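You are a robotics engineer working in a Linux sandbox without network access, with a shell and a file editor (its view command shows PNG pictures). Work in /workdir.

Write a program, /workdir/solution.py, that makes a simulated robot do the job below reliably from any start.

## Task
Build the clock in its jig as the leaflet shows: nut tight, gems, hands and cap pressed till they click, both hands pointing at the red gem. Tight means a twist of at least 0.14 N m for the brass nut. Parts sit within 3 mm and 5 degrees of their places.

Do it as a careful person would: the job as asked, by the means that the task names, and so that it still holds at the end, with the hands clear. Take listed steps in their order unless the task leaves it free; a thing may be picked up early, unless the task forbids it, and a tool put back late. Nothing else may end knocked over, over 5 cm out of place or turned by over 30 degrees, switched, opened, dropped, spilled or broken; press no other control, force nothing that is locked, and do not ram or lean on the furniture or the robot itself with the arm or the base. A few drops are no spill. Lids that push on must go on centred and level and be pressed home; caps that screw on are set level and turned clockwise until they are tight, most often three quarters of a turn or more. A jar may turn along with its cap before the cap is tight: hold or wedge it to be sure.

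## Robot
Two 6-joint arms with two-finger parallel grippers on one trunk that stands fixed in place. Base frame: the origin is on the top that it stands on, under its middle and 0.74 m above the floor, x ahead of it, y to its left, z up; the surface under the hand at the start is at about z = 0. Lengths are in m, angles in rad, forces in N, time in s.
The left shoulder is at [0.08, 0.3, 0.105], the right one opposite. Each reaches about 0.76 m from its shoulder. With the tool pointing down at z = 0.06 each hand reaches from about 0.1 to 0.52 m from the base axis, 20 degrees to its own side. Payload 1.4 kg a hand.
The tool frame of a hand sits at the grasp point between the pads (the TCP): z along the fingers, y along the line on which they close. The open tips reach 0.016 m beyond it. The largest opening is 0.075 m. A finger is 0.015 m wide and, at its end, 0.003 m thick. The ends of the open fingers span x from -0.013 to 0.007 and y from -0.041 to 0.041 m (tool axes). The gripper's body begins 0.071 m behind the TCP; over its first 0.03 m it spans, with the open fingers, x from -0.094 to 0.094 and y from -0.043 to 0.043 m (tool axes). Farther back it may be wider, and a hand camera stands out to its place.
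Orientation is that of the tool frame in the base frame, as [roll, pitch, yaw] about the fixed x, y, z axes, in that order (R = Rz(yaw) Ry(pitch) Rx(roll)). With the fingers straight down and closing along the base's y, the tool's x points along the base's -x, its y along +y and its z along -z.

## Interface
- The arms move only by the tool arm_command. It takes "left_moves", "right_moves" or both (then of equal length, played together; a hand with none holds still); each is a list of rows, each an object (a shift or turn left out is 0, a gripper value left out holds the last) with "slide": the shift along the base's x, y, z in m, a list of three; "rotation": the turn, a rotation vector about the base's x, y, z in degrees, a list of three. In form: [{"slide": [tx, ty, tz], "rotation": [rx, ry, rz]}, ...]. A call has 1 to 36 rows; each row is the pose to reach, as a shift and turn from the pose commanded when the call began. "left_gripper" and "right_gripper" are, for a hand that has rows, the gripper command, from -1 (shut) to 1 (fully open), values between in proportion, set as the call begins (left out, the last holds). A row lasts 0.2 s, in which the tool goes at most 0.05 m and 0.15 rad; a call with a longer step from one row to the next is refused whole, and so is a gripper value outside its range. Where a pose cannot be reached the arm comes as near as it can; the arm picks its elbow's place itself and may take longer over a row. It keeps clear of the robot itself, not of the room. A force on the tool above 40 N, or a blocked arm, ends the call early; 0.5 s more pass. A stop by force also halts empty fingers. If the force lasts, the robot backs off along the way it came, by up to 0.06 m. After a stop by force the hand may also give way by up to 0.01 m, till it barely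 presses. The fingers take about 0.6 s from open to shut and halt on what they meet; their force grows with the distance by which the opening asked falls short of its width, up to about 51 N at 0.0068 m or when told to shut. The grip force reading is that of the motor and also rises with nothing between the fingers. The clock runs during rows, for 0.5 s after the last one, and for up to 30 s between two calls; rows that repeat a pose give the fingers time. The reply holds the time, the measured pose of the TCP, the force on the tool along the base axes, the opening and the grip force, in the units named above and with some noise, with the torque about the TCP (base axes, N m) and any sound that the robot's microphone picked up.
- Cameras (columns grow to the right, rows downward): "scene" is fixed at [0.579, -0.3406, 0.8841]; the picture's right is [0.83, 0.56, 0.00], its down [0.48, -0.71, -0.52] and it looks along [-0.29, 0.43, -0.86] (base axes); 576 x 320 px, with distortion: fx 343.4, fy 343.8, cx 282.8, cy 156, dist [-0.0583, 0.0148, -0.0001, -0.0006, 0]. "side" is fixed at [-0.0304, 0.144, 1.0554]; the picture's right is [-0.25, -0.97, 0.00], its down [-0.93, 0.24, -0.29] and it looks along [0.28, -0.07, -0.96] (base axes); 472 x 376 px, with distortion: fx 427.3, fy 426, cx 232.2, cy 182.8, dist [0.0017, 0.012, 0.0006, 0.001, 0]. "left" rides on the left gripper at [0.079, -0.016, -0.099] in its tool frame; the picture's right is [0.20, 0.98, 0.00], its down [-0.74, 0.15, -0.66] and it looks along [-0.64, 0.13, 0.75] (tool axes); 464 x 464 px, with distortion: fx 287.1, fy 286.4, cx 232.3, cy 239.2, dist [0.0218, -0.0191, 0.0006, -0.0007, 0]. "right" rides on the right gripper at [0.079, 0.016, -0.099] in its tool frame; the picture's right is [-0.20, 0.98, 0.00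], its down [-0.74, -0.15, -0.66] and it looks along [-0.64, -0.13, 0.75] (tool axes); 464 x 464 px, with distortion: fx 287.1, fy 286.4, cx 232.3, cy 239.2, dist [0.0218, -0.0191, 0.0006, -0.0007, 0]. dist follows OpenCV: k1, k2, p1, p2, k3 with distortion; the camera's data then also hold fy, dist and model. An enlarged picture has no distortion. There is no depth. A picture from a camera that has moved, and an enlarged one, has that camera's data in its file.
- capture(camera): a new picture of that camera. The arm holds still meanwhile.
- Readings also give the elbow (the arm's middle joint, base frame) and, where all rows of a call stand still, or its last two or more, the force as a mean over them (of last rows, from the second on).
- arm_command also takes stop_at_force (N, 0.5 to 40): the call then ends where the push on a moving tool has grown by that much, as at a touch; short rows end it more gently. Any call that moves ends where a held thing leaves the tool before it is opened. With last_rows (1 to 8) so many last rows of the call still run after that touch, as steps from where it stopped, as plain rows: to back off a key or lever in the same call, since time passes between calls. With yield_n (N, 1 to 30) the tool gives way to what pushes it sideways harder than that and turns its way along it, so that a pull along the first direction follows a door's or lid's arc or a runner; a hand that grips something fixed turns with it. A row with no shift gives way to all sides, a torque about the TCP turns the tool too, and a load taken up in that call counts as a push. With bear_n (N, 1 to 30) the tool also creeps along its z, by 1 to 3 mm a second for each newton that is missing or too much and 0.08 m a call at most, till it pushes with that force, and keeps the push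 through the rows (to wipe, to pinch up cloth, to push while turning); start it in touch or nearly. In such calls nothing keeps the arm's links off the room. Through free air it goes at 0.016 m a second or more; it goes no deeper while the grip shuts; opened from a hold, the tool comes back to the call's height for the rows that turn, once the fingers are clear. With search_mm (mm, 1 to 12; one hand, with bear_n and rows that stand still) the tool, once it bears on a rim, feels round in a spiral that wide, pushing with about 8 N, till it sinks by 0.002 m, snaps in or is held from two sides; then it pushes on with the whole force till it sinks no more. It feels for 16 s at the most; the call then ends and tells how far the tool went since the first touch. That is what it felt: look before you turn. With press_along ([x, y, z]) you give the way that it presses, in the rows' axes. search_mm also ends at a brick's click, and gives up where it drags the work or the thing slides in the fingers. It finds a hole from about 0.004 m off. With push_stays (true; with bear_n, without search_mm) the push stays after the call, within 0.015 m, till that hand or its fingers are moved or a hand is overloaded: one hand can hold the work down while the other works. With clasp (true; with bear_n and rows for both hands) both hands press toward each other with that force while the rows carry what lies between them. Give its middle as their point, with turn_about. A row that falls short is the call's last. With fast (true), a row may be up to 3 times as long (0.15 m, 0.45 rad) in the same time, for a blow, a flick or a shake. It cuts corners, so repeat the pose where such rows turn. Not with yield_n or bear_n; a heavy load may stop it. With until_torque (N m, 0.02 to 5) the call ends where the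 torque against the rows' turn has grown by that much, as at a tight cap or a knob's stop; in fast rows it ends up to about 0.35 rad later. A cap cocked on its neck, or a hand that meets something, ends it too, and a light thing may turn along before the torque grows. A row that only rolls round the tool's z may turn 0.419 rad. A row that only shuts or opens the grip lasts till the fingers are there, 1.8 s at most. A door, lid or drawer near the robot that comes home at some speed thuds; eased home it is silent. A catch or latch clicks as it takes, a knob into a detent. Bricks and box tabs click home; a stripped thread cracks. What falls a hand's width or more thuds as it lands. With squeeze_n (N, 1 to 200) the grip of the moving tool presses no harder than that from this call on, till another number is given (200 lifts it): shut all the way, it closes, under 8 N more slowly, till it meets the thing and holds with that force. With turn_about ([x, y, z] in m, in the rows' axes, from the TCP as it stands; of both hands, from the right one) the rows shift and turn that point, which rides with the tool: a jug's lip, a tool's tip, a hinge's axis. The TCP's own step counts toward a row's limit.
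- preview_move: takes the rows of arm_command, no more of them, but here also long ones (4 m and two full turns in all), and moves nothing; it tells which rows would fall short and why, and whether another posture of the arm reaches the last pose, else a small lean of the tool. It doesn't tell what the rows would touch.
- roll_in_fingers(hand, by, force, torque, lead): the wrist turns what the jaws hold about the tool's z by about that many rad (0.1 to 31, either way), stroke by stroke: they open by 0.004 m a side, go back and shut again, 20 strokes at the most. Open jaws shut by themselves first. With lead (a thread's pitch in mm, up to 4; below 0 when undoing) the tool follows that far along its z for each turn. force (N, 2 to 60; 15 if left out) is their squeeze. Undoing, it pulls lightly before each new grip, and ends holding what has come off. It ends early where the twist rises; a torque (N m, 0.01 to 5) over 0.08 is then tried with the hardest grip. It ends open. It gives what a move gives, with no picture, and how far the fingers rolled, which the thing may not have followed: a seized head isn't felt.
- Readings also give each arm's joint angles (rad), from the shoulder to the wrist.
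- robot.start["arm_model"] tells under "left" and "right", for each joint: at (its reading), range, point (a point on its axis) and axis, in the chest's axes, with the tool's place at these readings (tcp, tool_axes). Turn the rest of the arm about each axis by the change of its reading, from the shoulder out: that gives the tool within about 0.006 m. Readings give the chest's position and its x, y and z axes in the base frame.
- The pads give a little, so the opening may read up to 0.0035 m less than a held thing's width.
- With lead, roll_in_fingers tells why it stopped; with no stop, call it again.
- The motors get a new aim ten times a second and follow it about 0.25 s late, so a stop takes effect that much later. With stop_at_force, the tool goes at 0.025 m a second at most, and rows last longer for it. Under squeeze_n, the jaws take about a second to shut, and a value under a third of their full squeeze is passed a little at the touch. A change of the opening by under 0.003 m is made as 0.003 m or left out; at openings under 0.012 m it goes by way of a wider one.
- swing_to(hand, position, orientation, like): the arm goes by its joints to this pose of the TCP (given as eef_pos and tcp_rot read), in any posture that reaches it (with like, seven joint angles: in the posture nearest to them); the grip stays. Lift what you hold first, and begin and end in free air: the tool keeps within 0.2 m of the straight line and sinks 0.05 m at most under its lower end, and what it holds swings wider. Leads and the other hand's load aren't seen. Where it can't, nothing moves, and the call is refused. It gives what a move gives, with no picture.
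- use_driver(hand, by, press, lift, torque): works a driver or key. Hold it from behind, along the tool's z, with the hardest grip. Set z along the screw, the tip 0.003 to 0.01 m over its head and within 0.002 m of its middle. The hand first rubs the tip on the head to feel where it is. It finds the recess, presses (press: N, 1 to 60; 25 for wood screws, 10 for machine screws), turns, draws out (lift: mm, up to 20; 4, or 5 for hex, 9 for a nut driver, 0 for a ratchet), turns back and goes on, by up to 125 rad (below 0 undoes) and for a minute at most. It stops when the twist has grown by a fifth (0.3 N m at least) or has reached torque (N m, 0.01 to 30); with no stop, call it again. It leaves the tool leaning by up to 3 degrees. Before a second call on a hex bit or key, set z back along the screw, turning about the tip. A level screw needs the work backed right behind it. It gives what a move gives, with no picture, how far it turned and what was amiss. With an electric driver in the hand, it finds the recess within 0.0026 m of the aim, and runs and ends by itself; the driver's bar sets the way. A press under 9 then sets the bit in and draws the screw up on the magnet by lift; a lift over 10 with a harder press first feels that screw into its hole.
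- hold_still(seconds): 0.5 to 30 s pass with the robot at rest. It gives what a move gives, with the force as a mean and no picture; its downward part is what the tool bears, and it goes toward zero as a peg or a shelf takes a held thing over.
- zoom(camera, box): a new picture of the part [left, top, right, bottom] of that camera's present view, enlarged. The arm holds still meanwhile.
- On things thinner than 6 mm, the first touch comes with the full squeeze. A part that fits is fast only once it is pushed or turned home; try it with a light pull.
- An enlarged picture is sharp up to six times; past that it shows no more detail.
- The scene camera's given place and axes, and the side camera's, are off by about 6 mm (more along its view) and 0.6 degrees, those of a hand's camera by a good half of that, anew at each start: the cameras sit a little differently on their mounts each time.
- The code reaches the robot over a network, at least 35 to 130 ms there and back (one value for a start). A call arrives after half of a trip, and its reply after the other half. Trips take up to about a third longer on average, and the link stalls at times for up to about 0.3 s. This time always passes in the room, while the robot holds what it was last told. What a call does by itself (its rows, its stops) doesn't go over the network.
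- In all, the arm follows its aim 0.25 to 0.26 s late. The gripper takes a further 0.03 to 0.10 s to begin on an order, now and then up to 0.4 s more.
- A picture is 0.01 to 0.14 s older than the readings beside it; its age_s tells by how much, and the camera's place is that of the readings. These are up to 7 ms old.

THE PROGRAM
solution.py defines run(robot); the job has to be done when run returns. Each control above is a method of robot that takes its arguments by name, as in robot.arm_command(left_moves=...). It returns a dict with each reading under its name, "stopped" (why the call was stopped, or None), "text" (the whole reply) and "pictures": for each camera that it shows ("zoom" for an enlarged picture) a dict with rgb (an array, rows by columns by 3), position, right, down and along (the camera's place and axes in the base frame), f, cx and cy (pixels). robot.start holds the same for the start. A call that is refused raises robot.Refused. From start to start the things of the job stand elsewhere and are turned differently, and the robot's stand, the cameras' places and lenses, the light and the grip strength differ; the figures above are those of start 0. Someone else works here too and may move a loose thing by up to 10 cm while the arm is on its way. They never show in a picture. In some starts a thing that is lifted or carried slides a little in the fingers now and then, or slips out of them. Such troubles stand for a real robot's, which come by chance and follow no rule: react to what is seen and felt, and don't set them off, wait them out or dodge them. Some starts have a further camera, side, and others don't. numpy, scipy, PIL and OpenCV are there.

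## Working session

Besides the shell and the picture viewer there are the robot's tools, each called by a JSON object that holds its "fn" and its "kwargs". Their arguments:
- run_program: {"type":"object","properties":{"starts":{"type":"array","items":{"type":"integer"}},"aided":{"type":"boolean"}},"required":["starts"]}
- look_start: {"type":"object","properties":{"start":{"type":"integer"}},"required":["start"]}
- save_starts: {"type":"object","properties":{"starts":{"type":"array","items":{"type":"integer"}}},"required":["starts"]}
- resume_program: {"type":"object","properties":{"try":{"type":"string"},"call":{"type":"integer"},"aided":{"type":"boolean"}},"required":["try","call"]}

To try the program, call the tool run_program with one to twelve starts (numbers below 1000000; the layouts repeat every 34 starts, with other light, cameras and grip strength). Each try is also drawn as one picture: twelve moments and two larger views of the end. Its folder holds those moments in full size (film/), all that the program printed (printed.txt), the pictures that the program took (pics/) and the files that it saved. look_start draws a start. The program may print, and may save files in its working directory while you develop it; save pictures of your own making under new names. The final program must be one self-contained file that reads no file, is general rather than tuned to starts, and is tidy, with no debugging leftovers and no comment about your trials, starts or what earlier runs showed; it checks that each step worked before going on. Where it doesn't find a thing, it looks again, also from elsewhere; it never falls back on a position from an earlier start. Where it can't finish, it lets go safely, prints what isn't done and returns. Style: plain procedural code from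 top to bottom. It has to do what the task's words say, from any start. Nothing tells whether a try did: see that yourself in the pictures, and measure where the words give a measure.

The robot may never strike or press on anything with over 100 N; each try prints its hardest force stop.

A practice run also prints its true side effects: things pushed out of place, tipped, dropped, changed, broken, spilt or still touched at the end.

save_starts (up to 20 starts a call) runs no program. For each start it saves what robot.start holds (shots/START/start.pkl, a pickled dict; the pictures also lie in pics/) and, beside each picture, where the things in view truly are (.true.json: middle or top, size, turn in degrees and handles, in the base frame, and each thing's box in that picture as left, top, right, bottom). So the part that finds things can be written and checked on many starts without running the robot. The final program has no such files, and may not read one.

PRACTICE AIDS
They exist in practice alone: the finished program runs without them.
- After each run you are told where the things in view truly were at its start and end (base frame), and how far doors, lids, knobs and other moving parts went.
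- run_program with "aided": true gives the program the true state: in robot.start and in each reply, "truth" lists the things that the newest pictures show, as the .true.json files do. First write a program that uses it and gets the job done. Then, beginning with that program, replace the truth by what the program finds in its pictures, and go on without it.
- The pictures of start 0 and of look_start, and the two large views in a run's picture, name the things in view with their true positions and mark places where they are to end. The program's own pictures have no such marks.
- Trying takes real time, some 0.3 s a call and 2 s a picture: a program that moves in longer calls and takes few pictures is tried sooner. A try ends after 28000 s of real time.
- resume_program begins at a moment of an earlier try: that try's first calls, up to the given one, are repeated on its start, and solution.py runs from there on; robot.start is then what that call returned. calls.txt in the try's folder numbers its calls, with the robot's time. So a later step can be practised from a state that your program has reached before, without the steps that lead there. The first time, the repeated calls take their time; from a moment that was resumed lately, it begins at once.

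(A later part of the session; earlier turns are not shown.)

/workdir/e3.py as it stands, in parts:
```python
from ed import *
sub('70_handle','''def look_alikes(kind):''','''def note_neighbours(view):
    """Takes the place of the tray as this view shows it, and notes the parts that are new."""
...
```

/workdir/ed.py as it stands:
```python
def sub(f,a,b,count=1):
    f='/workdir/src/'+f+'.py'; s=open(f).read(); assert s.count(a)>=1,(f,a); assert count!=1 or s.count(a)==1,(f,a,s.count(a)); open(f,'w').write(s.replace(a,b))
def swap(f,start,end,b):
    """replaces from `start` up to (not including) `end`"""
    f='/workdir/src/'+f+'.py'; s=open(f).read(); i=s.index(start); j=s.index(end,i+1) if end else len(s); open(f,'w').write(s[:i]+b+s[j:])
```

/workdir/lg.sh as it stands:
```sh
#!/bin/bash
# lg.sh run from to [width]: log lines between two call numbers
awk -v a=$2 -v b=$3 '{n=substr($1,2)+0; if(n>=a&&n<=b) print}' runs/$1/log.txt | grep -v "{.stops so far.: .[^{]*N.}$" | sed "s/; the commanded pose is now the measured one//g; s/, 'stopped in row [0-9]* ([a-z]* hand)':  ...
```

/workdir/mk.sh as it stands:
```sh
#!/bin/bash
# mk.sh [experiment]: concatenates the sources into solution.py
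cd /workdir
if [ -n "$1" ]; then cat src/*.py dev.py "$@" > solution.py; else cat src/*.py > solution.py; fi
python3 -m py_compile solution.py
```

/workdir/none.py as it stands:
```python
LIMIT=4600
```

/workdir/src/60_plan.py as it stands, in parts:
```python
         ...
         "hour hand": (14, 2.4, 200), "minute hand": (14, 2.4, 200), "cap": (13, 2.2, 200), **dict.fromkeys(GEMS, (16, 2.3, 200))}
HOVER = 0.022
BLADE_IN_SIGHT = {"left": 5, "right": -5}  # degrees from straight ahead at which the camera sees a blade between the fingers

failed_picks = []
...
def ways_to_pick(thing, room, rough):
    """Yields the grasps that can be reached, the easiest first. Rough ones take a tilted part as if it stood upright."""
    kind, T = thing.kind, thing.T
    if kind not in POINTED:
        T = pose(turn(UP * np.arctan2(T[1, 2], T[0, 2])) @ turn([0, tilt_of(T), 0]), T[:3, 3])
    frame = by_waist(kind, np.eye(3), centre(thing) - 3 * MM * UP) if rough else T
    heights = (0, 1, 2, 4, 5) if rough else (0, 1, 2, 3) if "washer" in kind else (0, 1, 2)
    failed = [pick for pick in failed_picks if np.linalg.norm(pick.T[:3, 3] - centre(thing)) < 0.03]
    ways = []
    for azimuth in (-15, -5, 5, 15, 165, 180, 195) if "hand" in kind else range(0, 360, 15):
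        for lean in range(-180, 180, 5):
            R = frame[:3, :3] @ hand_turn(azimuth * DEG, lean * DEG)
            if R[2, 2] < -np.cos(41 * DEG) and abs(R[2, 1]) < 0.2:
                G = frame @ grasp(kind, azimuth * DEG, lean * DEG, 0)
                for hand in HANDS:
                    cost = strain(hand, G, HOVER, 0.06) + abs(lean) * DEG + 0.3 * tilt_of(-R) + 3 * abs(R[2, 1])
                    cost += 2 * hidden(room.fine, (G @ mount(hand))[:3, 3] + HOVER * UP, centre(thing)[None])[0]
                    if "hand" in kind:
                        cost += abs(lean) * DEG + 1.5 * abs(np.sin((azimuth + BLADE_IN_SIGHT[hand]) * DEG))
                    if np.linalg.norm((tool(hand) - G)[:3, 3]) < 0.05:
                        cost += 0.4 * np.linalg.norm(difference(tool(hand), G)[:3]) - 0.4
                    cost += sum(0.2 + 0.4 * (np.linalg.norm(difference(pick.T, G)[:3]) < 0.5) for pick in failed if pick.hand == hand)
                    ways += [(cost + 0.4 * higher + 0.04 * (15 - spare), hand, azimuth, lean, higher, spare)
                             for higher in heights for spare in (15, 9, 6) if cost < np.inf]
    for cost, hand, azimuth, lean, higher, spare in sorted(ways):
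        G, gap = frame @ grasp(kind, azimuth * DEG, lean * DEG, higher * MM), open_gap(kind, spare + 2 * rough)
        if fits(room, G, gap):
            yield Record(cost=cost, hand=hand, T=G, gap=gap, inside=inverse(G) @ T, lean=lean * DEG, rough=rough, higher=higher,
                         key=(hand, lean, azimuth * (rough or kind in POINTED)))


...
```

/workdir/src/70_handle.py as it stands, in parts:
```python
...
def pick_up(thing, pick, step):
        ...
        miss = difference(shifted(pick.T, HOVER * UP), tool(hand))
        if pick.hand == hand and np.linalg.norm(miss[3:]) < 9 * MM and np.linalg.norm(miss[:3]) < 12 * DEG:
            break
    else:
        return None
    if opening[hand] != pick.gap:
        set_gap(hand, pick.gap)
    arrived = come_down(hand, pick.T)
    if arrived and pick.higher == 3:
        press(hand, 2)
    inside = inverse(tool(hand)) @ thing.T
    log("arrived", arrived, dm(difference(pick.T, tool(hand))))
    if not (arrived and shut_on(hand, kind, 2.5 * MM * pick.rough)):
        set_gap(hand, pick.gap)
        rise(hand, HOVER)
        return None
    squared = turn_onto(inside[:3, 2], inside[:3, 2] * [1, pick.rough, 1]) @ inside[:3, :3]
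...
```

```bash
cd /workdir && ./lg.sh 038_start43 0 400 165 | grep -E "plan|RESULT|TROUBLE|gap |in hand|laid|inspect|lies|ring at|>" | cut -c1-160 | head -70; echo; ./lg.sh 039_start49 0 400 165 | grep -v preview | grep -E "plan|TROUBLE|gap |laid|inspect|CHECK|>" | head -30
```

```text
[0 239s] plan steel washer (412.0 -161.3 18.0 y7.0 t0.1) right (412.2 -161.2 31.5 y-158.2 t179.9) lean 0.0 direct False rough False 3.0 gap 37.0
[4 247s] inspect right steel washer (411.2 -162.9 15.1 y7.4 t0.6) q 0.76 s 0.91 moved [-0.8,-1.6,-2.9] sunk 3.04
[12 257s] gap steel washer 7 19.9
[13 258s] gap steel washer 20 19.7
[15 261s] in hand steel washer q 0.68 s 0.61 r[0.7,0.6,0.2] s[0.9,-0.0,-0.7] [0.8,-0.0,11.0]
[15 261s] RESULT 0 True True 0
[17 268s] in hand steel washer q 0.57 s -0.03 r[0.1,-0.7,0.1] s[0.2,-0.1,-0.4] [1.0,-0.1,10.6]
[20 276s] laid r[0.2,-0.0,-0.0] s[-0.9,-0.3,3.4] (253.6 -57.4 18.5 y31.3 t15.3) [-0.6,-0.7,0.1]
[23 280s] inspect right steel washer (257.2 -56.4 10.2 y-2.7 t0.1) q 0.76 s 0.88 moved [3.8,1.3,-8.2] sunk 1.81
[23 282s] plan steel washer (257.2 -56.4 12.0 y-2.7 t0.1) right (257.4 -56.2 28.5 y-134.1 t179.9) lean 0.0 direct False rough False 3.46 gap 37.0
[26 285s] inspect right steel washer (254.9 -59.9 12.1 y-3.1 t0.2) q 0.7 s 0.93 moved [-2.3,-3.6,0.1] sunk -0.05
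[32 301s] gap steel washer 7 20.2
[33 303s] gap steel washer 20 19.7
[35 306s] in hand steel washer q 0.68 s 0.81 r[0.2,0.1,0.3] s[-0.1,0.0,1.7] [0.5,0.0,16.8]
[35 306s] RESULT 1 True True 3
[37 310s] in hand steel washer q 0.62 s 0.8 r[-0.2,-0.7,0.1] s[-0.3,0.0,0.4] [0.2,0.1,17.2]
[40 317s] laid r[-0.2,0.1,0.1] s[0.6,-0.5,-1.8] (295.2 -59.5 9.9 y-2.3 t0.3) [-0.1,0.8,2.4]
[43 322s] inspect right steel washer (294.6 -58.1 11.5 y5.0 t0.2) q 0.7 s 0.93 moved [-0.6,1.4,1.6] sunk 0.56
[43 323s] plan steel washer (294.6 -58.1 12.0 y5.0 t0.2) right (294.7 -57.9 28.5 y-128.5 t179.8) lean 0.0 direct False rough False 3.42 gap 37.0
[46 326s] inspect right steel washer (293.9 -56.8 11.7 y-7.2 t0.3) q 0.69 s 0.94 moved [-0.7,1.3,-0.3] sunk 0.38
[52 343s] gap steel washer 7 19.9
[53 345s] gap steel washer 20 19.7
[55 348s] in hand steel washer q 0.67 s 0.82 r[-0.1,-0.3,0.6] s[2.9,-0.1,0.9] [4.0,-0.1,16.9]
[55 348s] RESULT 2 True True 3
[57 352s] in hand steel washer q 0.59 s 0.78 r[0.1,0.2,0.2] s[0.1,0.1,-0.3] [4.1,0.0,16.7]
[60 359s] laid r[-0.5,-0.1,0.0] s[-0.5,-0.2,-2.2] (333.8 -61.5 10.1 y-19.8 t0.4) [-0.1,1.1,3.0]
[63 364s] inspect right steel washer (332.8 -59.9 11.8 y4.8 t0.3) q 0.69 s 0.94 moved [-1.0,1.6,1.7] sunk 0.21
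[63 366s] plan steel washer (332.8 -59.9 12.0 y4.8 t0.3) right (333.1 -59.8 28.5 y-143.9 t179.7) lean 0.0 direct False rough False 3.43 gap 37.0
[66 369s] inspect right steel washer (333.5 -61.0 11.6 y4.0 t0.2) q 0.69 s 0.94 moved [0.7,-1.1,-0.5] sunk 0.49
[72 385s] gap steel washer 7 20.2
[73 387s] gap steel washer 20 19.7
[75 390s] in hand steel washer q 0.62 s 0.78 r[0.7,-0.3,-0.9] s[0.2,0.0,1.0] [1.8,0.0,16.6]
[75 390s] RESULT 3 True True 3
[77 395s] in hand steel washer q 0.7 s 0.84 r[-0.4,-0.1,-0.5] s[-0.2,0.0,0.4] [1.6,0.0,17.0]
[79 400s] laid r[-0.1,0.1,0.3] s[-0.5,0.9,-0.0] (292.0 -98.1 11.7 y14.3 t0.3) [-0.5,-0.4,1.2]
[82 402s] inspect right steel washer (293.2 -98.2 11.6 y3.2 t0.6) q 0.7 s 0.93 moved [1.2,-0.1,-0.1] sunk 0.56
[82 404s] plan steel washer (293.2 -98.2 12.1 y3.2 t0.6) right (293.5 -98.2 28.6 y-139.4 t179.4) lean 0.0 direct False rough False 3.42 gap 37.0
[84 406s] inspect right steel washer (292.2 -97.9 12.9 y3.3 t0.4) q 0.69 s 0.94 moved [-1.1,0.3,0.8] sunk -0.84
[90 421s] gap steel washer 7 19.9
[91 423s] gap steel washer 20 19.7
[93 426s] in hand steel washer q 0.72 s 0.84 r[0.2,0.1,0.3] s[0.4,0.0,1.9] [-0.3,0.0,16.8]
[93 426s] RESULT 4 True True 3
[96 432s] in hand steel washer q 0.77 s 0.82 r[-0.1,0.6,0.3] s[-0.2,-0.0,0.2] [-0.5,0.0,17.0]
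[98 438s] laid r[-0.1,-0.3,0.1] s[0.3,-0.1,-0.2] (261.5 -127.6 11.6 y3.9 t0.6) [-0.2,0.3,1.0]
[101 441s] inspect right steel washer (262.0 -128.3 12.0 y4.0 t0.1) q 0.71 s 0.92 moved [0.6,-0.7,0.3] sunk 0.04
[101 442s] plan steel washer (262.0 -128.3 12.0 y4.0 t0.1) left (261.2 -126.5 29.6 y116.9 t165.1) lean 15.0 direct True rough False 1.78 gap 37.0
[107 454s] inspect left steel washer (265.9 -130.0 10.2 y3.1 t0.5) q 0.53 s 0.92 moved [3.8,-1.7,-1.8] sunk 1.89
[115 476s] gap steel washer 7 19.7
[116 478s] gap steel washer 20 19.5
[118 481s] in hand steel washer q 0.68 s 0.81 r[-0.3,1.3,0.3] s[-4.5,0.1,-1.4] [2.8,0.1,16.3]
[122 489s] in hand steel washer q 0.59 s 0.71 r[-0.6,-1.0,0.4] s[0.0,0.1,-0.2] [2.8,0.2,16.1]
[123 490s]   > arm_command {} {'stopped': 'stopped in row 3 (left hand): the held thing left the tool'}
[123 490s] TROUBLE in set_in stopped in row 3 (left hand): the held thing left the tool False
[127 493s] lies steel washer (-0.2 0.2 -0.2 y3.3 t2.8) 0.28 -0.85
[138 510s] lies steel washer (-1.2 2.7 7.2 y-1.4 t2.4) 0.27 -0.82
[140 513s] TROUBLE steel washer the steel washer is not home
[140 513s] plan steel washer (382.7 117.1 43.5 y-13.9 t0.1) left (381.6 117.5 60.8 y154.7 t170.1) lean 10.0 direct True rough False 1.44 gap 37.0
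[143 516s] inspect left steel washer (383.4 117.3 42.2 y7.0 t0.4) q 0.68 s 0.86 moved [0.7,0.2,-1.3] sunk 1.3
[150 561s] gap steel washer 7 19.9
[151 565s] gap steel washer 20 19.5
[153 569s] in hand steel washer q 0.56 s 0.71 r[-1.5,-1.4,0.5] s[0.6,0.3,-3.0] [2.1,0.2,15.4]
[154 572s]   > arm_command {} {'stopped': 'stopped in row 8 (left hand): the held thing left the tool'}
[154 572s] TROUBLE steel washer stopped in row 8 (left hand): the held thing left the tool
[164 590s] plan steel washer (362.9 108.9 43.5 y-3.6 t0.2) left (362.2 109.8 60.8 y126.4 t170.2) lean 10.0 direct True rough False 1.47 gap 37.0
[168 597s] inspect left steel washer (366.4 108.2 41.9 y-5.2 t0.0) q 0.64 s 0.57 moved [3.5,-0.7,-1.6] sunk 1.59
[177 657s] gap steel washer 7 0.0
[179 664s] plan steel washer (366.4 108.2 43.5 y-5.2 t0.0) left (365.7 109.2 60.8 y123.7 t170.0) lean 10.0 direct True rough False 1.68 gap 37.0
[181 666s] inspect left steel washer (363.3 124.8 44.2 y-2.0 t0.4) q 0.68 s 0.88 moved [-3.2,16.6,0.8] sunk -0.66
[181 666s] plan steel washer (363.3 124.8 43.6 y-2.0 t0.4) left (363.4 126.1 60.9 y81.2 t169.6) lean 10.0 direct True rough False 1.63 gap 37.0
[184 670s] inspect left steel washer (363.0 125.3 42.3 y-1.8 t0.5) q 0.77 s 0.86 moved [-0.2,0.5,-1.3] sunk 1.25

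[0 0s] CHECKPOINT resumed
[20 4s] plan pink gem (153.4 289.5 4.0 y-3.4 t0.2) left (155.2 296.3 19.9 y-105.0 t145.0) lean -35.0 direct False rough True 2.87 gap 33.0
[24 10s] inspect left pink gem (152.0 291.3 4.7 y-5.3 t2.0) q 0.77 s 0.85 moved [-1.3,1.6,0.7] sunk -0.68
[31 12s] plan pink gem (152.0 291.3 4.0 y-5.3 t2.0) left (155.3 296.2 24.1 y-116.0 t150.5) lean -30.0 direct True rough False 1.59 gap 31.0
[34 15s] inspect left pink gem (151.6 291.0 4.3 y1.1 t3.0) q 0.7 s 0.85 moved [-0.5,-0.4,0.2] sunk -0.22
[53 22s] plan pink gem (151.6 291.0 4.0 y1.1 t3.0) left (154.2 300.4 24.0 y-105.0 t145.0) lean -35.0 direct False rough True 3.8 gap 33.0
[56 25s] inspect left pink gem (151.9 291.3 4.6 y-3.6 t1.7) q 0.77 s 0.86 moved [0.4,0.4,0.6] sunk -0.58
[68 32s] gap pink gem 7 15.1
[69 33s] gap pink gem 200 14.3
[71 35s] TROUBLE pink gem the pink gem cannot reach its seat as it is held
[78 54s] laid r[0.4,-1.0,-0.3] s[2.2,-2.3,1.8] (278.5 51.8 19.5 y137.6 t3.4) [-0.7,2.5,1.8]
[81 57s] inspect left pink gem (277.7 54.2 15.7 y-139.1 t30.5) q 0.73 s 0.85 moved [-2.4,0.9,-4.4] sunk 0.44
[81 57s] plan pink gem (277.7 54.2 16.1 y-139.1 t30.5) left (270.6 48.3 32.5 y39.9 t154.5) lean 5.0 direct True rough False 0.1 gap 31.0
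[85 61s] inspect left pink gem (276.4 54.6 14.8 y-141.7 t30.5) q 0.73 s 0.88 moved [-1.2,0.4,-1.3] sunk 1.29
[88 65s] gap pink gem 7 15.4
[89 66s] gap pink gem 200 14.6
[119 167s] TROUBLE in set_in the pink gem does not find its way in True
[119 167s] TROUBLE pink gem the pink gem does not find its way in
[126 178s] laid r[-0.1,0.1,0.1] s[0.4,0.6,-1.0] (316.6 54.4 15.2 y-44.4 t0.8) [0.0,0.0,0.8]
[129 181s] inspect left pink gem (314.8 54.5 16.5 y-0.7 t0.4) q 0.72 s 0.88 moved [-1.8,0.1,1.3] sunk -0.48
[129 181s] plan pink gem (314.8 54.5 16.0 y-0.7 t0.4) left (314.5 54.9 34.8 y137.9 t174.8) lean 5.0 direct True rough False -0.24 gap 31.0
[132 184s] inspect left pink gem (315.0 55.0 16.0 y2.6 t0.3) q 0.69 s 0.9 moved [0.2,0.5,0.0] sunk -0.01
[138 189s] gap pink gem 7 15.6
[139 190s] gap pink gem 200 14.7
[166 256s]   > arm_command {'bear_n': 28,} {'heard': 'snap'}
[171 269s] CHECKPOINT pink gem
```

```bash
cd /workdir && cat > e4.py <<'E'
from ed import *
sub('60_plan','''                    ways += [(cost + 0.4 * higher + 0.04 * (15 - spare), hand, azimuth, lean, higher, spare)
                             for higher in heights for spare in (15, 9, 6) if cost < np.inf]''',
'''                    ways += [(cost + 0.4 * higher + 0.25 * abs(lean) * (higher == ON_FLOOR) + 0.04 * (15 - spare), hand, azimuth, lean, higher, spare)
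                             for higher in heights for spare in (15, 9, 6) if cost < np.inf]''')
sub('60_plan','(0, 1, 2, 3) if "washer" in kind','(0, 1, 2, ON_FLOOR) if "washer" in kind')
sub('60_plan','HOVER = 0.022\n','HOVER = 0.022\nON_FLOOR = 3  # mm higher than that for a washer that lies flat: the tips then rest on its floor, and must be level to hold it\n')
sub('70_handle','pick.higher == 3','pick.higher == ON_FLOOR')
E
python3 e4.py; echo "LIMIT=5200" > none.py; ./mk.sh none.py
timeout 500 python3 cov.py 9 13 15 30 2>&1 | cut -c1-330
```

```text
9 11s movem:missing | rubbe:missing | steel@412,-161,0:r1.8 | nut@415,-216,0:r0.0>0 l0.2 | hour @465,-101,0:r0.5>0 l0.4 | minut@475,-199,0:r0.2>0 l0.4 | cap@392,-296,124:rR3.2>90 l1.5>12 l0.4
13 9s nut@406,-142,0:l1.5 | green@341,16,30:rR1.6>31 l0.3 | hour @467,-39,0:r0.9>0 l0.1 | minut@466,-138,0:r0.3>0 l0.1 | cap@366,-210,0:r0.0>0 l0.1
Traceback (most recent call last):
  File "/workdir/cov.py", line 36, in <module>
    t.T=step_for(item).host.T@step_for(item).seats[0]; t.kind=item; t.fixed=True
                              ~~~~~~~~~~~~~~~~~~~~^^^
IndexError: list index out of range
```

{"fn": "run_program", "kwargs": {"starts": [35,36,39,40,42,46,48,51,53,54,55,56], "aided": true}}

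```text
start 35: the program ran to its end; ended at 3313 s after 6970 calls; force stops 0; side effects: none; picture: runs/040_start35/film.png
truly, at the start (base frame, m): clock movement middle [0.167, 0.146, 0.027], turned -105.0 degrees; rubber washer middle [0.424, -0.021, 0.02], turned -88.0 degrees; clock dial middle [0.296, 0.395, 0.032], turned -88.0 degrees; steel washer middle [0.426, -0.071, 0.019], turned -88.0 degrees; brass nut middle [0.428, -0.121, 0.022], turned -88.0 degrees; hour hand middle [0.485, -0.031, 0.022], turned -178.0 degrees; minute hand middle [0.488, -0.141, 0.022], turned -178.0 degrees; centre cap middle [0.381, -0.209, 0.006], turned -121.0 degrees; green gem middle [0.292, -0.085, 0.017], turned -90.0 degrees; pink gem middle [0.292, -0.165, 0.017], turned -40.0 degrees; blue gem middle [0.107, -0.036, 0.008], turned -141.0 degrees; green gem middle [0.105, -0.135, 0.008], turned 110.0 degrees; pink gem middle [0.201, -0.2, 0.008], turned -142.0 degrees; blue gem middle [0.332, -0.085, 0.017], turned -90.0 degrees; green gem middle [0.069, -0.082, 0.009], turned -137.0 degrees; pink gem middle [0.25, 0.004, 0.009], turned 159.0 degrees
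truly, at the end (base frame, m): clock movement middle [0.331, 0.13, 0.047], turned -91.0 degrees; rubber washer middle [0.338, 0.13, 0.038], turned -76.0 degrees; clock dial middle [0.337, 0.13, 0.042], turned -90.0 degrees; steel washer middle [0.338, 0.13, 0.045], turned 161.0 degrees; brass nut middle [0.337, 0.13, 0.05], turned -50.0 degrees; hour hand middle [0.193, 0.068, 0.004], turned -128.0 degrees; minute hand middle [0.489, -0.141, 0.022], turned -178.0 degrees; centre cap middle [0.381, -0.209, 0.006], turned -121.0 degrees; green gem middle [0.403, 0.092, 0.049], turned -69.0 degrees; pink gem middle [0.375, 0.064, 0.049], turned -17.0 degrees; blue gem middle [0.261, 0.13, 0.049], turned -162.0 degrees; green gem middle [0.299, 0.064, 0.049], turned 71.0 degrees; pink gem middle [0.403, 0.168, 0.049], turned -3.0 degrees; blue gem middle [0.338, 0.206, 0.049], turned -53.0 degrees; green gem middle [0.272, 0.168, 0.049], turned -70.0 degrees; pink gem middle [0.3, 0.196, 0.049], turned 179.0 degrees
green gem: the green gem does not find its way in
hour hand: the hour hand could not be gripped
hour hand: the hour hand could not be gripped
hour hand: the hour hand could not be gripped
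hour hand: the hour hand could not be gripped
hour hand: the hour hand could not be gripped
hour hand: the hour hand could not be gripped
Stopped, because the hour hand could not be set in.
Not done: hour hand, minute hand, cap

start 36: the program ran to its end; ended at 3373 s after 7096 calls; force stops 0; side effects: none; picture: runs/040_start36/film.png
truly, at the start (base frame, m): clock movement middle [0.193, 0.373, 0.027], turned 105.0 degrees; rubber washer middle [0.422, 0.065, 0.02], turned -90.0 degrees; clock dial middle [0.37, 0.524, 0.032], turned -97.0 degrees; steel washer middle [0.422, 0.015, 0.019], turned -90.0 degrees; brass nut middle [0.422, -0.035, 0.022], turned -90.0 degrees; hour hand middle [0.482, 0.052, 0.022], turned 180.0 degrees; minute hand middle [0.482, -0.058, 0.022], turned -180.0 degrees; centre cap middle [0.463, -0.159, 0.006], turned 12.0 degrees; green gem middle [0.292, 0.015, 0.017], turned -90.0 degrees; pink gem middle [0.375, -0.012, 0.008], turned 10.0 degrees; blue gem middle [0.035, 0.125, 0.008], turned 145.0 degrees; green gem middle [0.393, -0.185, 0.008], turned 167.0 degrees; pink gem middle [0.108, -0.022, 0.009], turned 142.0 degrees; blue gem middle [0.446, 0.126, 0.009], turned 24.0 degrees; green gem middle [0.165, 0.034, 0.009], turned -16.0 degrees; pink gem middle [0.292, 0.055, 0.017], turned -90.0 degrees
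truly, at the end (base frame, m): clock movement middle [0.331, 0.23, 0.047], turned -90.0 degrees; rubber washer middle [0.338, 0.229, 0.038], turned -174.0 degrees; clock dial middle [0.337, 0.23, 0.042], turned -91.0 degrees; steel washer middle [0.337, 0.23, 0.045], turned -135.0 degrees; brass nut middle [0.337, 0.229, 0.05], turned -35.0 degrees; hour hand middle [0.354, 0.229, 0.058], turned -91.0 degrees; minute hand middle [0.201, 0.002, 0.003], turned -133.0 degrees; centre cap middle [0.463, -0.159, 0.006], turned 12.0 degrees; green gem middle [0.298, 0.165, 0.049], turned -57.0 degrees; pink gem middle [0.374, 0.164, 0.049], turned 125.0 degrees; blue gem middle [0.336, 0.154, 0.049], turned 166.0 degrees; green gem middle [0.402, 0.191, 0.049], turned -151.0 degrees; pink gem middle [0.3, 0.297, 0.049], turned -145.0 degrees; blue gem middle [0.261, 0.231, 0.049], turned -11.0 degrees; green gem middle [0.272, 0.269, 0.049], turned 54.0 degrees; pink gem middle [0.404, 0.267, 0.049], turned -53.0 degrees
movement: the movement does not go down to its seat
blue gem: something is in the way of the left hand
blue gem: something is in the way of the left hand
green gem: the green gem does not find its way in
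hour hand: the hour hand does not find its way in
minute hand: the minute hand could not be gripped
minute hand: the minute hand could not be gripped
minute hand: the minute hand could not be gripped
minute hand: the minute hand could not be gripped
minute hand: the minute hand could not be gripped
minute hand: the minute hand could not be gripped
Stopped, because the minute hand could not be set in.
Not done: minute hand, cap

start 39: the program ran to its end; ended at 1328 s after 771 calls; force stops 0; side effects: none; picture: runs/040_start39/film.png
truly, at the start (base frame, m): clock movement middle [0.182, 0.458, 0.027], turned -144.0 degrees; rubber washer middle [0.424, 0.148, 0.02], turned -89.0 degrees; clock dial middle [0.42, 0.546, 0.032], turned -88.0 degrees; steel washer middle [0.425, 0.098, 0.019], turned -89.0 degrees; brass nut middle [0.426, 0.048, 0.022], turned -89.0 degrees; hour hand middle [0.484, 0.137, 0.022], turned -179.0 degrees; minute hand middle [0.487, 0.027, 0.022], turned -179.0 degrees; green gem middle [0.292, 0.115, 0.017], turned -90.0 degrees; pink gem middle [0.275, -0.032, 0.008], turned 160.0 degrees; blue gem middle [0.252, 0.155, 0.017], turned -90.0 degrees; green gem middle [0.332, -0.01, 0.008], turned -120.0 degrees; pink gem middle [0.199, 0.067, 0.008], turned 25.0 degrees; blue gem middle [0.373, 0.19, 0.009], turned 20.0 degrees; green gem middle [0.081, 0.102, 0.009], turned -138.0 degrees; pink gem middle [0.223, 0.235, 0.009], turned 169.0 degrees; blue gem middle [0.36, -0.047, 0.009], turned 9.0 degrees
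truly, at the end (base frame, m): clock movement middle [0.33, 0.33, 0.047], turned -90.0 degrees; rubber washer middle [0.337, 0.33, 0.038], turned -47.0 degrees; clock dial middle [0.337, 0.33, 0.042], turned -90.0 degrees; steel washer middle [0.336, 0.329, 0.045], turned 65.0 degrees; brass nut middle [0.336, 0.33, 0.05], turned -155.0 degrees; hour hand middle [0.354, 0.33, 0.058], turned -90.0 degrees; minute hand middle [0.364, 0.329, 0.066], turned -91.0 degrees; centre cap middle [0.336, 0.33, 0.076], turned 130.0 degrees; green gem middle [0.375, 0.396, 0.049], turned -35.0 degrees; pink gem middle [0.271, 0.293, 0.049], turned -151.0 degrees; blue gem middle [0.337, 0.406, 0.049], turned -34.0 degrees; green gem middle [0.298, 0.265, 0.049], turned -162.0 degrees; pink gem middle [0.374, 0.264, 0.049], turned -19.0 degrees; blue gem middle [0.336, 0.254, 0.049], turned 37.0 degrees; green gem middle [0.402, 0.292, 0.049], turned -71.0 degrees; pink gem middle [0.299, 0.396, 0.049], turned -169.0 degrees
minute hand: the minute hand does not find its way in
The clock is built.

start 40: the program ran to its end; ended at 1371 s after 757 calls; force stops 0; side effects: none; picture: runs/040_start40/film.png
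truly, at the start (base frame, m): clock movement middle [0.153, 0.512, 0.027], turned 107.0 degrees; rubber washer middle [0.422, 0.165, 0.02], turned -90.0 degrees; clock dial middle [0.365, 0.631, 0.032], turned -100.0 degrees; steel washer middle [0.422, 0.115, 0.019], turned -90.0 degrees; brass nut middle [0.422, 0.065, 0.022], turned -90.0 degrees; hour hand middle [0.482, 0.152, 0.022], turned 180.0 degrees; minute hand middle [0.482, 0.042, 0.022], turned -180.0 degrees; centre cap middle [0.375, -0.014, 0.006], turned 21.0 degrees; green gem middle [0.297, 0.121, 0.017], turned -93.0 degrees; pink gem middle [0.335, 0.079, 0.017], turned -93.0 degrees; blue gem middle [0.204, 0.145, 0.008], turned -58.0 degrees; green gem middle [0.287, -0.028, 0.008], turned -83.0 degrees; pink gem middle [0.204, -0.01, 0.008], turned -77.0 degrees; blue gem middle [0.337, 0.119, 0.017], turned -93.0 degrees; green gem middle [0.164, 0.197, 0.009], turned -102.0 degrees; pink gem middle [0.3, 0.161, 0.017], turned -93.0 degrees
truly, at the end (base frame, m): clock movement middle [0.332, 0.329, 0.047], turned -90.0 degrees; rubber washer middle [0.338, 0.33, 0.038], turned -65.0 degrees; clock dial middle [0.338, 0.329, 0.042], turned -90.0 degrees; steel washer middle [0.337, 0.329, 0.045], turned -25.0 degrees; brass nut middle [0.338, 0.329, 0.05], turned 33.0 degrees; hour hand middle [0.355, 0.329, 0.058], turned -89.0 degrees; minute hand middle [0.363, 0.34, 0.066], turned -67.0 degrees; centre cap middle [0.338, 0.329, 0.076], turned 176.0 degrees; green gem middle [0.3, 0.263, 0.049], turned -65.0 degrees; pink gem middle [0.404, 0.367, 0.049], turned -42.0 degrees; blue gem middle [0.338, 0.405, 0.049], turned 47.0 degrees; green gem middle [0.404, 0.291, 0.049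], turned 43.0 degrees; pink gem middle [0.376, 0.264, 0.049], turned -19.0 degrees; blue gem middle [0.262, 0.329, 0.049], turned -54.0 degrees; green gem middle [0.376, 0.395, 0.049], turned 43.0 degrees; pink gem middle [0.3, 0.395, 0.049], turned -37.0 degrees
movement: the movement does not go down to its seat
Not done: aiming the minute hand at the red gem

start 42: the program ran to its end; ended at 1649 s after 1073 calls; force stops 0; side effects: none; picture: runs/040_start42/film.png
truly, at the start (base frame, m): clock movement middle [0.16, 0.477, 0.027], turned -88.0 degrees; rubber washer middle [0.406, 0.171, 0.02], turned -94.0 degrees; clock dial middle [0.422, 0.575, 0.032], turned -90.0 degrees; steel washer middle [0.402, 0.121, 0.019], turned -94.0 degrees; brass nut middle [0.398, 0.071, 0.022], turned -94.0 degrees; hour hand middle [0.465, 0.154, 0.022], turned 176.0 degrees; minute hand middle [0.456, 0.044, 0.022], turned 176.0 degrees; centre cap middle [0.352, -0.077, 0.006], turned 125.0 degrees; green gem middle [0.179, 0.137, 0.008], turned -25.0 degrees; pink gem middle [0.332, 0.075, 0.017], turned -90.0 degrees; blue gem middle [0.158, 0.223, 0.008], turned -83.0 degrees; green gem middle [0.114, 0.088, 0.008], turned 16.0 degrees; pink gem middle [0.252, 0.035, 0.017], turned -90.0 degrees; blue gem middle [0.332, 0.115, 0.017], turned -90.0 degrees; green gem middle [0.199, -0.004, 0.009], turned 82.0 degrees; pink gem middle [0.197, 0.291, 0.009], turned 104.0 degrees
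truly, at the end (base frame, m): clock movement middle [0.332, 0.329, 0.047], turned -90.0 degrees; rubber washer middle [0.339, 0.329, 0.038], turned -83.0 degrees; clock dial middle [0.338, 0.33, 0.042], turned -91.0 degrees; steel washer middle [0.338, 0.329, 0.045], turned 155.0 degrees; brass nut middle [0.338, 0.329, 0.05], turned -104.0 degrees; hour hand middle [0.356, 0.329, 0.058], turned -90.0 degrees; minute hand middle [0.366, 0.329, 0.066], turned -90.0 degrees; centre cap middle [0.338, 0.329, 0.076], turned 167.0 degrees; green gem middle [0.403, 0.291, 0.049], turned 25.0 degrees; pink gem middle [0.375, 0.263, 0.049], turned -52.0 degrees; blue gem middle [0.339, 0.406, 0.049], turned 112.0 degrees; green gem middle [0.299, 0.264, 0.049], turned -10.0 degrees; pink gem middle [0.404, 0.367, 0.049], turned -27.0 degrees; blue gem middle [0.262, 0.33, 0.049], turned -51.0 degrees; green gem middle [0.377, 0.395, 0.049], turned 99.0 degrees; pink gem middle [0.301, 0.396, 0.049], turned -175.0 degrees
blue gem: the blue gem does not find its way in
blue gem: the blue gem cannot reach its seat as it is held
green gem: the green gem cannot reach its seat as it is held
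green gem: the green gem does not find its way in
green gem: the green gem does not find its way in
green gem: the green gem does not find its way in
The clock is built.

start 46: the program ran to its end; ended at 3737 s after 7021 calls; force stops 0; side effects: none; picture: runs/040_start46/film.png
truly, at the start (base frame, m): clock movement middle [0.128, 0.066, 0.027], turned 148.0 degrees; rubber washer middle [0.424, -0.036, 0.02], turned -89.0 degrees; clock dial middle [0.402, 0.365, 0.032], turned -108.0 degrees; steel washer middle [0.424, -0.086, 0.019], turned -89.0 degrees; brass nut middle [0.425, -0.136, 0.022], turned -89.0 degrees; hour hand middle [0.484, -0.047, 0.022], turned -179.0 degrees; minute hand middle [0.485, -0.157, 0.022], turned -179.0 degrees; centre cap middle [0.457, -0.197, 0.014], turned -23.0 degrees; green gem middle [0.292, -0.085, 0.017], turned -90.0 degrees; pink gem middle [0.371, 0.004, 0.008], turned 63.0 degrees; blue gem middle [0.199, 0.029, 0.008], turned -143.0 degrees; green gem middle [0.123, -0.14, 0.008], turned 180.0 degrees; pink gem middle [0.341, -0.262, 0.009], turned 71.0 degrees; blue gem middle [0.332, -0.085, 0.017], turned -90.0 degrees; green gem middle [0.252, -0.125, 0.017], turned -90.0 degrees; pink gem middle [0.301, 0.001, 0.009], turned 100.0 degrees
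truly, at the end (base frame, m): clock movement middle [0.331, 0.13, 0.047], turned -89.0 degrees; rubber washer middle [0.338, 0.131, 0.038], turned -83.0 degrees; clock dial middle [0.337, 0.13, 0.042], turned -90.0 degrees; steel washer middle [0.337, 0.13, 0.045], turned 75.0 degrees; brass nut middle [0.337, 0.131, 0.05], turned -76.0 degrees; hour hand middle [0.192, 0.056, 0.004], turned -148.0 degrees; minute hand middle [0.487, -0.159, 0.022], turned 180.0 degrees; centre cap middle [0.459, -0.198, 0.014], turned -23.0 degrees; green gem middle [0.375, 0.196, 0.049], turned -140.0 degrees; pink gem middle [0.376, 0.065, 0.049], turned -12.0 degrees; blue gem middle [0.338, 0.054, 0.049], turned -39.0 degrees; green gem middle [0.403, 0.093, 0.049], turned -29.0 degrees; pink gem middle [0.403, 0.169, 0.049], turned -145.0 degrees; blue gem middle [0.337, 0.206, 0.049], turned 46.0 degrees; pink gem middle [0.272, 0.092, 0.049], turned 1.0 degrees; red gem middle [0.413, 0.131, 0.049], turned -53.0 degrees
blue gem: the blue gem does not find its way in
blue gem: the blue gem does not find its way in
hour hand: the hour hand could not be gripped
hour hand: the hour hand could not be gripped
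hour hand: the hour hand could not be gripped
hour hand: the hour hand could not be gripped
hour hand: the hour hand could not be gripped
hour hand: the hour hand could not be gripped
Stopped, because the hour hand could not be set in.
Not done: hour hand, minute hand, cap

start 48: the program ran to its end; ended at 5385 s after 1690 calls; force stops 0; side effects: lantern pane flower tipped; lantern pane flower was pushed out of place; picture: runs/040_start48/film.png
truly, at the start (base frame, m): clock movement middle [0.135, 0.194, 0.027], turned -179.0 degrees; rubber washer middle [0.41, -0.051, 0.02], turned -88.0 degrees; clock dial middle [0.384, 0.398, 0.032], turned -121.0 degrees; steel washer middle [0.412, -0.101, 0.019], turned -88.0 degrees; brass nut middle [0.414, -0.151, 0.022], turned -88.0 degrees; hour hand middle [0.471, -0.062, 0.022], turned -178.0 degrees; minute hand middle [0.475, -0.171, 0.022], turned -178.0 degrees; centre cap middle [0.382, -0.187, 0.006], turned 75.0 degrees; green gem middle [0.292, -0.085, 0.017], turned -90.0 degrees; pink gem middle [0.332, -0.125, 0.017], turned -90.0 degrees; blue gem middle [0.098, 0.053, 0.008], turned 115.0 degrees; green gem middle [0.202, -0.137, 0.008], turned -21.0 degrees; pink gem middle [0.212, -0.187, 0.009], turned -162.0 degrees; blue gem middle [0.38, -0.066, 0.009], turned 88.0 degrees; green gem middle [0.11, -0.017, 0.009], turned 35.0 degrees; pink gem middle [0.199, 0.007, 0.009], turned 94.0 degrees
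truly, at the end (base frame, m): 
steel washer: no steel washer was found
steel washer: no steel washer was found
steel washer: no steel washer was found
steel washer: no steel washer was found
steel washer: no steel washer was found
steel washer: no steel washer was found
Stopped, because the steel washer could not be set in.
Not done: steel washer, nut, red gem, blue gem, blue gem, blue gem, green gem, green gem, green gem, green gem, pink gem, pink gem, pink gem, pink gem, hour hand, minute hand, cap

start 51: the program ran to its end; ended at 1491 s after 960 calls; force stops 0; side effects: none; picture: runs/040_start51/film.png
truly, at the start (base frame, m): clock movement middle [0.196, 0.402, 0.027], turned 128.0 degrees; rubber washer middle [0.422, 0.165, 0.02], turned -90.0 degrees; clock dial middle [0.344, 0.59, 0.032], turned -118.0 degrees; steel washer middle [0.422, 0.115, 0.019], turned -90.0 degrees; brass nut middle [0.422, 0.065, 0.022], turned -90.0 degrees; hour hand middle [0.482, 0.152, 0.022], turned 180.0 degrees; minute hand middle [0.482, 0.042, 0.022], turned -180.0 degrees; centre cap middle [0.37, 0.015, 0.006], turned 105.0 degrees; green gem middle [0.292, 0.115, 0.017], turned -90.0 degrees; pink gem middle [0.332, 0.075, 0.017], turned -90.0 degrees; blue gem middle [0.206, 0.24, 0.008], turned -57.0 degrees; green gem middle [0.186, 0.005, 0.008], turned 3.0 degrees; pink gem middle [0.121, 0.183, 0.008], turned 102.0 degrees; blue gem middle [0.332, 0.115, 0.017], turned -90.0 degrees; green gem middle [0.111, 0.091, 0.009], turned 77.0 degrees; pink gem middle [0.178, 0.121, 0.009], turned -36.0 degrees
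truly, at the end (base frame, m): clock movement middle [0.33, 0.33, 0.047], turned -90.0 degrees; rubber washer middle [0.337, 0.33, 0.038], turned -68.0 degrees; clock dial middle [0.337, 0.329, 0.042], turned -89.0 degrees; steel washer middle [0.336, 0.33, 0.045], turned -100.0 degrees; brass nut middle [0.336, 0.33, 0.05], turned -150.0 degrees; hour hand middle [0.354, 0.33, 0.058], turned -89.0 degrees; minute hand middle [0.364, 0.33, 0.066], turned -89.0 degrees; centre cap middle [0.336, 0.33, 0.076], turned 118.0 degrees; green gem middle [0.3, 0.263, 0.049], turned -55.0 degrees; pink gem middle [0.402, 0.368, 0.049], turned -36.0 degrees; blue gem middle [0.261, 0.328, 0.049], turned -57.0 degrees; green gem middle [0.27, 0.366, 0.049], turned 16.0 degrees; pink gem middle [0.298, 0.394, 0.049], turned -166.0 degrees; blue gem middle [0.336, 0.405, 0.049], turned -37.0 degrees; green gem middle [0.374, 0.396, 0.049], turned 171.0 degrees; pink gem middle [0.376, 0.264, 0.049], turned 18.0 degrees
hour hand: the hour hand does not find its way in
The clock is built.

start 53: the program ran to its end; ended at 4636 s after 1513 calls; force stops 1, the hardest at 58 N; side effects: none; picture: runs/040_start53/film.png
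truly, at the start (base frame, m): clock movement middle [0.146, 0.217, 0.027], turned 163.0 degrees; rubber washer middle [0.422, -0.135, 0.02], turned -90.0 degrees; clock dial middle [0.399, 0.236, 0.032], turned -94.0 degrees; steel washer middle [0.422, -0.185, 0.019], turned -90.0 degrees; brass nut middle [0.422, -0.235, 0.022], turned -90.0 degrees; hour hand middle [0.482, -0.148, 0.022], turned 180.0 degrees; minute hand middle [0.482, -0.258, 0.022], turned -180.0 degrees; centre cap middle [0.414, -0.351, 0.006], turned -165.0 degrees; green gem middle [0.38, -0.163, 0.008], turned 6.0 degrees; pink gem middle [0.362, -0.268, 0.008], turned -142.0 degrees; green gem middle [0.292, -0.265, 0.017], turned -90.0 degrees; pink gem middle [0.172, -0.125, 0.009], turned 20.0 degrees; blue gem middle [0.332, -0.185, 0.017], turned -90.0 degrees; green gem middle [0.252, -0.225, 0.017], turned -90.0 degrees; pink gem middle [0.306, -0.098, 0.009], turned 60.0 degrees; blue gem middle [0.333, -0.353, 0.009], turned 161.0 degrees
truly, at the end (base frame, m): clock movement middle [0.331, 0.03, 0.047], turned -90.0 degrees; rubber washer middle [0.158, 0.021, 0.011], turned 151.0 degrees; clock dial middle [0.399, 0.236, 0.032], turned -94.0 degrees; steel washer middle [0.422, -0.185, 0.019], turned -90.0 degrees; brass nut middle [0.422, -0.235, 0.022], turned -90.0 degrees; hour hand middle [0.482, -0.147, 0.022], turned 180.0 degrees; minute hand middle [0.482, -0.257, 0.022], turned 180.0 degrees; centre cap middle [0.414, -0.351, 0.006], turned -165.0 degrees; green gem middle [0.38, -0.163, 0.008], turned 6.0 degrees; pink gem middle [0.362, -0.268, 0.008], turned -142.0 degrees; green gem middle [0.292, -0.265, 0.017], turned -90.0 degrees; blue gem middle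 [0.332, -0.185, 0.017], turned -90.0 degrees; green gem middle [0.252, -0.225, 0.017], turned -90.0 degrees; blue gem middle [0.333, -0.353, 0.009], turned 161.0 degrees; green gem middle [0.468, -0.07, 0.009], turned -145.0 degrees; pink gem middle [0.252, -0.185, 0.017], turned -90.0 degrees
movement: stopped in row 17 (left hand): the force on the tool passed its limit at 58 N (the readings are from after the stop); the commanded pose is now the measured one
movement: the movement does not go down to its seat
rubber washer: the rubber washer does not go over the shaft
rubber washer: the rubber washer does not go over the shaft
rubber washer: stopped in row 3 (left hand): the held thing left the tool; the commanded pose is now the measured one
rubber washer: no rubber washer was found
rubber washer: no rubber washer was found
rubber washer: no rubber washer was found
Stopped, because the rubber washer could not be set in.
Not done: rubber washer, dial, steel washer, nut, red gem, blue gem, blue gem, blue gem, green gem, green gem, green gem, green gem, pink gem, pink gem, pink gem, pink gem, hour hand, minute hand, cap

start 54: the program ran to its end; ended at 3554 s after 6683 calls; force stops 0; side effects: none; picture: runs/040_start54/film.png
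truly, at the start (base frame, m): clock movement middle [0.237, 0.345, 0.027], turned -39.0 degrees; rubber washer middle [0.432, -0.036, 0.02], turned -91.0 degrees; clock dial middle [0.419, 0.325, 0.032], turned -86.0 degrees; steel washer middle [0.431, -0.086, 0.019], turned -91.0 degrees; brass nut middle [0.43, -0.136, 0.022], turned -91.0 degrees; hour hand middle [0.492, -0.05, 0.022], turned 179.0 degrees; minute hand middle [0.49, -0.16, 0.022], turned 179.0 degrees; centre cap middle [0.417, -0.263, 0.006], turned -9.0 degrees; green gem middle [0.204, -0.073, 0.017], turned -86.0 degrees; pink gem middle [0.247, -0.11, 0.017], turned -86.0 degrees; blue gem middle [0.162, -0.035, 0.017], turned -86.0 degrees; green gem middle [0.21, -0.153, 0.017], turned -86.0 degrees; pink gem middle [0.17, -0.155, 0.017], turned -86.0 degrees; blue gem middle [0.244, -0.07, 0.017], turned -86.0 degrees; green gem middle [0.167, -0.115, 0.017], turned -86.0 degrees; pink gem middle [0.343, -0.037, 0.008], turned -172.0 degrees
truly, at the end (base frame, m): clock movement middle [0.331, 0.13, 0.047], turned -91.0 degrees; clock dial middle [0.337, 0.131, 0.042], turned -92.0 degrees; steel washer middle [0.337, 0.13, 0.045], turned 65.0 degrees; brass nut middle [0.337, 0.13, 0.05], turned 111.0 degrees; hour hand middle [0.194, 0.013, 0.004], turned -130.0 degrees; minute hand middle [0.491, -0.161, 0.022], turned 179.0 degrees; centre cap middle [0.417, -0.263, 0.006], turned -9.0 degrees; green gem middle [0.273, 0.171, 0.049], turned -5.0 degrees; pink gem middle [0.372, 0.063, 0.049], turned -62.0 degrees; blue gem middle [0.261, 0.134, 0.049], turned -106.0 degrees; green gem middle [0.401, 0.09, 0.049], turned -36.0 degrees; pink gem middle [0.404, 0.166, 0.049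], turned -36.0 degrees; blue gem middle [0.34, 0.207, 0.049], turned 72.0 degrees; green gem middle [0.378, 0.195, 0.049], turned 69.0 degrees; pink gem middle [0.27, 0.096, 0.049], turned 155.0 degrees; blue gem middle [0.334, 0.055, 0.049], turned 56.0 degrees
hour hand: the hour hand could not be gripped
hour hand: the hour hand could not be gripped
hour hand: the hour hand could not be gripped
hour hand: the hour hand could not be gripped
hour hand: the hour hand could not be gripped
hour hand: the hour hand could not be gripped
Stopped, because the hour hand could not be set in.
Not done: hour hand, minute hand, cap

start 55: the program ran to its end; ended at 3317 s after 6688 calls; force stops 0; side effects: none; picture: runs/040_start55/film.png
truly, at the start (base frame, m): clock movement middle [0.22, 0.398, 0.027], turned 99.0 degrees; rubber washer middle [0.422, 0.065, 0.02], turned -90.0 degrees; clock dial middle [0.387, 0.493, 0.032], turned -77.0 degrees; steel washer middle [0.422, 0.015, 0.019], turned -90.0 degrees; brass nut middle [0.422, -0.035, 0.022], turned -90.0 degrees; hour hand middle [0.482, 0.052, 0.022], turned 180.0 degrees; minute hand middle [0.482, -0.058, 0.022], turned -180.0 degrees; centre cap middle [0.362, -0.105, 0.006], turned -61.0 degrees; green gem middle [0.292, 0.015, 0.017], turned -90.0 degrees; pink gem middle [0.332, -0.025, 0.017], turned -90.0 degrees; blue gem middle [0.149, 0.094, 0.008], turned 130.0 degrees; green gem middle [0.292, -0.065, 0.017], turned -90.0 degrees; pink gem middle [0.19, -0.127, 0.008], turned 115.0 degrees; blue gem middle [0.332, 0.015, 0.017], turned -90.0 degrees; green gem middle [0.184, 0.08, 0.008], turned 108.0 degrees; pink gem middle [0.292, 0.055, 0.017], turned -90.0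 degrees
truly, at the end (base frame, m): clock movement middle [0.33, 0.23, 0.047], turned -90.0 degrees; rubber washer middle [0.337, 0.23, 0.038], turned 8.0 degrees; clock dial middle [0.336, 0.23, 0.042], turned -90.0 degrees; steel washer middle [0.336, 0.229, 0.045], turned -133.0 degrees; brass nut middle [0.336, 0.23, 0.05], turned -80.0 degrees; hour hand middle [0.354, 0.23, 0.058], turned -90.0 degrees; minute hand middle [0.203, -0.043, 0.003], turned -135.0 degrees; centre cap middle [0.362, -0.105, 0.006], turned -61.0 degrees; green gem middle [0.374, 0.296, 0.049], turned -44.0 degrees; pink gem middle [0.402, 0.268, 0.049], turned 18.0 degrees; blue gem middle [0.26, 0.231, 0.049], turned -174.0 degrees; green gem middle [0.27, 0.269, 0.049], turned -123.0 degrees; pink gem middle [0.27, 0.193, 0.049], turned 163.0 degrees; blue gem middle [0.336, 0.154, 0.049], turned -66.0 degrees; green gem middle [0.298, 0.165, 0.049], turned 145.0 degrees; pink gem middle [0.298, 0.296, 0.049], turned -43.0 degrees
red gem: the red gem cannot reach its seat as it is held
green gem: the green gem does not find its way in
minute hand: the minute hand could not be gripped
minute hand: the minute hand could not be gripped
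minute hand: the minute hand could not be gripped
minute hand: the minute hand could not be gripped
minute hand: the minute hand could not be gripped
minute hand: the minute hand could not be gripped
Stopped, because the minute hand could not be set in.
Not done: minute hand, cap

start 56: the program ran to its end; ended at 3927 s after 6774 calls; force stops 0; side effects: none; picture: runs/040_start56/film.png
truly, at the start (base frame, m): clock movement middle [0.127, 0.166, 0.027], turned 132.0 degrees; rubber washer middle [0.43, 0.03, 0.02], turned -91.0 degrees; clock dial middle [0.402, 0.462, 0.032], turned -102.0 degrees; steel washer middle [0.429, -0.02, 0.019], turned -91.0 degrees; brass nut middle [0.428, -0.07, 0.022], turned -91.0 degrees; hour hand middle [0.489, 0.016, 0.022], turned 179.0 degrees; minute hand middle [0.487, -0.094, 0.022], turned 179.0 degrees; centre cap middle [0.449, -0.135, 0.014], turned -76.0 degrees; green gem middle [0.289, -0.031, 0.017], turned -89.0 degrees; pink gem middle [0.378, -0.075, 0.008], turned 116.0 degrees; blue gem middle [0.17, 0.098, 0.008], turned 94.0 degrees; green gem middle [0.168, -0.161, 0.008], turned 130.0 degrees; pink gem middle [0.272, -0.195, 0.009], turned -148.0 degrees; blue gem middle [0.329, -0.03, 0.017], turned -89.0 degrees; green gem middle [0.119, 0.015, 0.009], turned -23.0 degrees; pink gem middle [0.191, -0.022, 0.009], turned 138.0 degrees
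truly, at the end (base frame, m): clock movement middle [0.332, 0.18, 0.047], turned -90.0 degrees; rubber washer middle [0.338, 0.181, 0.038], turned -91.0 degrees; clock dial middle [0.338, 0.18, 0.042], turned -90.0 degrees; steel washer middle [0.338, 0.18, 0.045], turned -144.0 degrees; brass nut middle [0.338, 0.18, 0.05], turned -91.0 degrees; hour hand middle [0.355, 0.18, 0.058], turned -91.0 degrees; minute hand middle [0.197, 0.06, 0.003], turned -130.0 degrees; centre cap middle [0.452, -0.136, 0.014], turned -77.0 degrees; green gem middle [0.272, 0.218, 0.049], turned -117.0 degrees; pink gem middle [0.404, 0.219, 0.049], turned 107.0 degrees; blue gem middle [0.262, 0.18, 0.049], turned 161.0 degrees; green gem middle [0.376, 0.246, 0.049], turned -174.0 degrees; pink gem middle [0.376, 0.115, 0.049], turned -109.0 degrees; blue gem middle [0.338, 0.256, 0.049], turned -138.0 degrees; green gem middle [0.301, 0.114, 0.049], turned 20.0 degrees; pink gem middle [0.273, 0.142, 0.049], turned -178.0 degrees
green gem: the green gem does not find its way in
green gem: something is in the way of the left hand
green gem: something is in the way of the left hand
pink gem: the pink gem does not find its way in
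pink gem: the left camera does not show the dial
minute hand: the minute hand could not be gripped
minute hand: the minute hand could not be gripped
minute hand: the minute hand could not be gripped
minute hand: the minute hand could not be gripped
minute hand: the minute hand could not be gripped
minute hand: the minute hand could not be gripped
Stopped, because the minute hand could not be set in.
Not done: minute hand, cap
```

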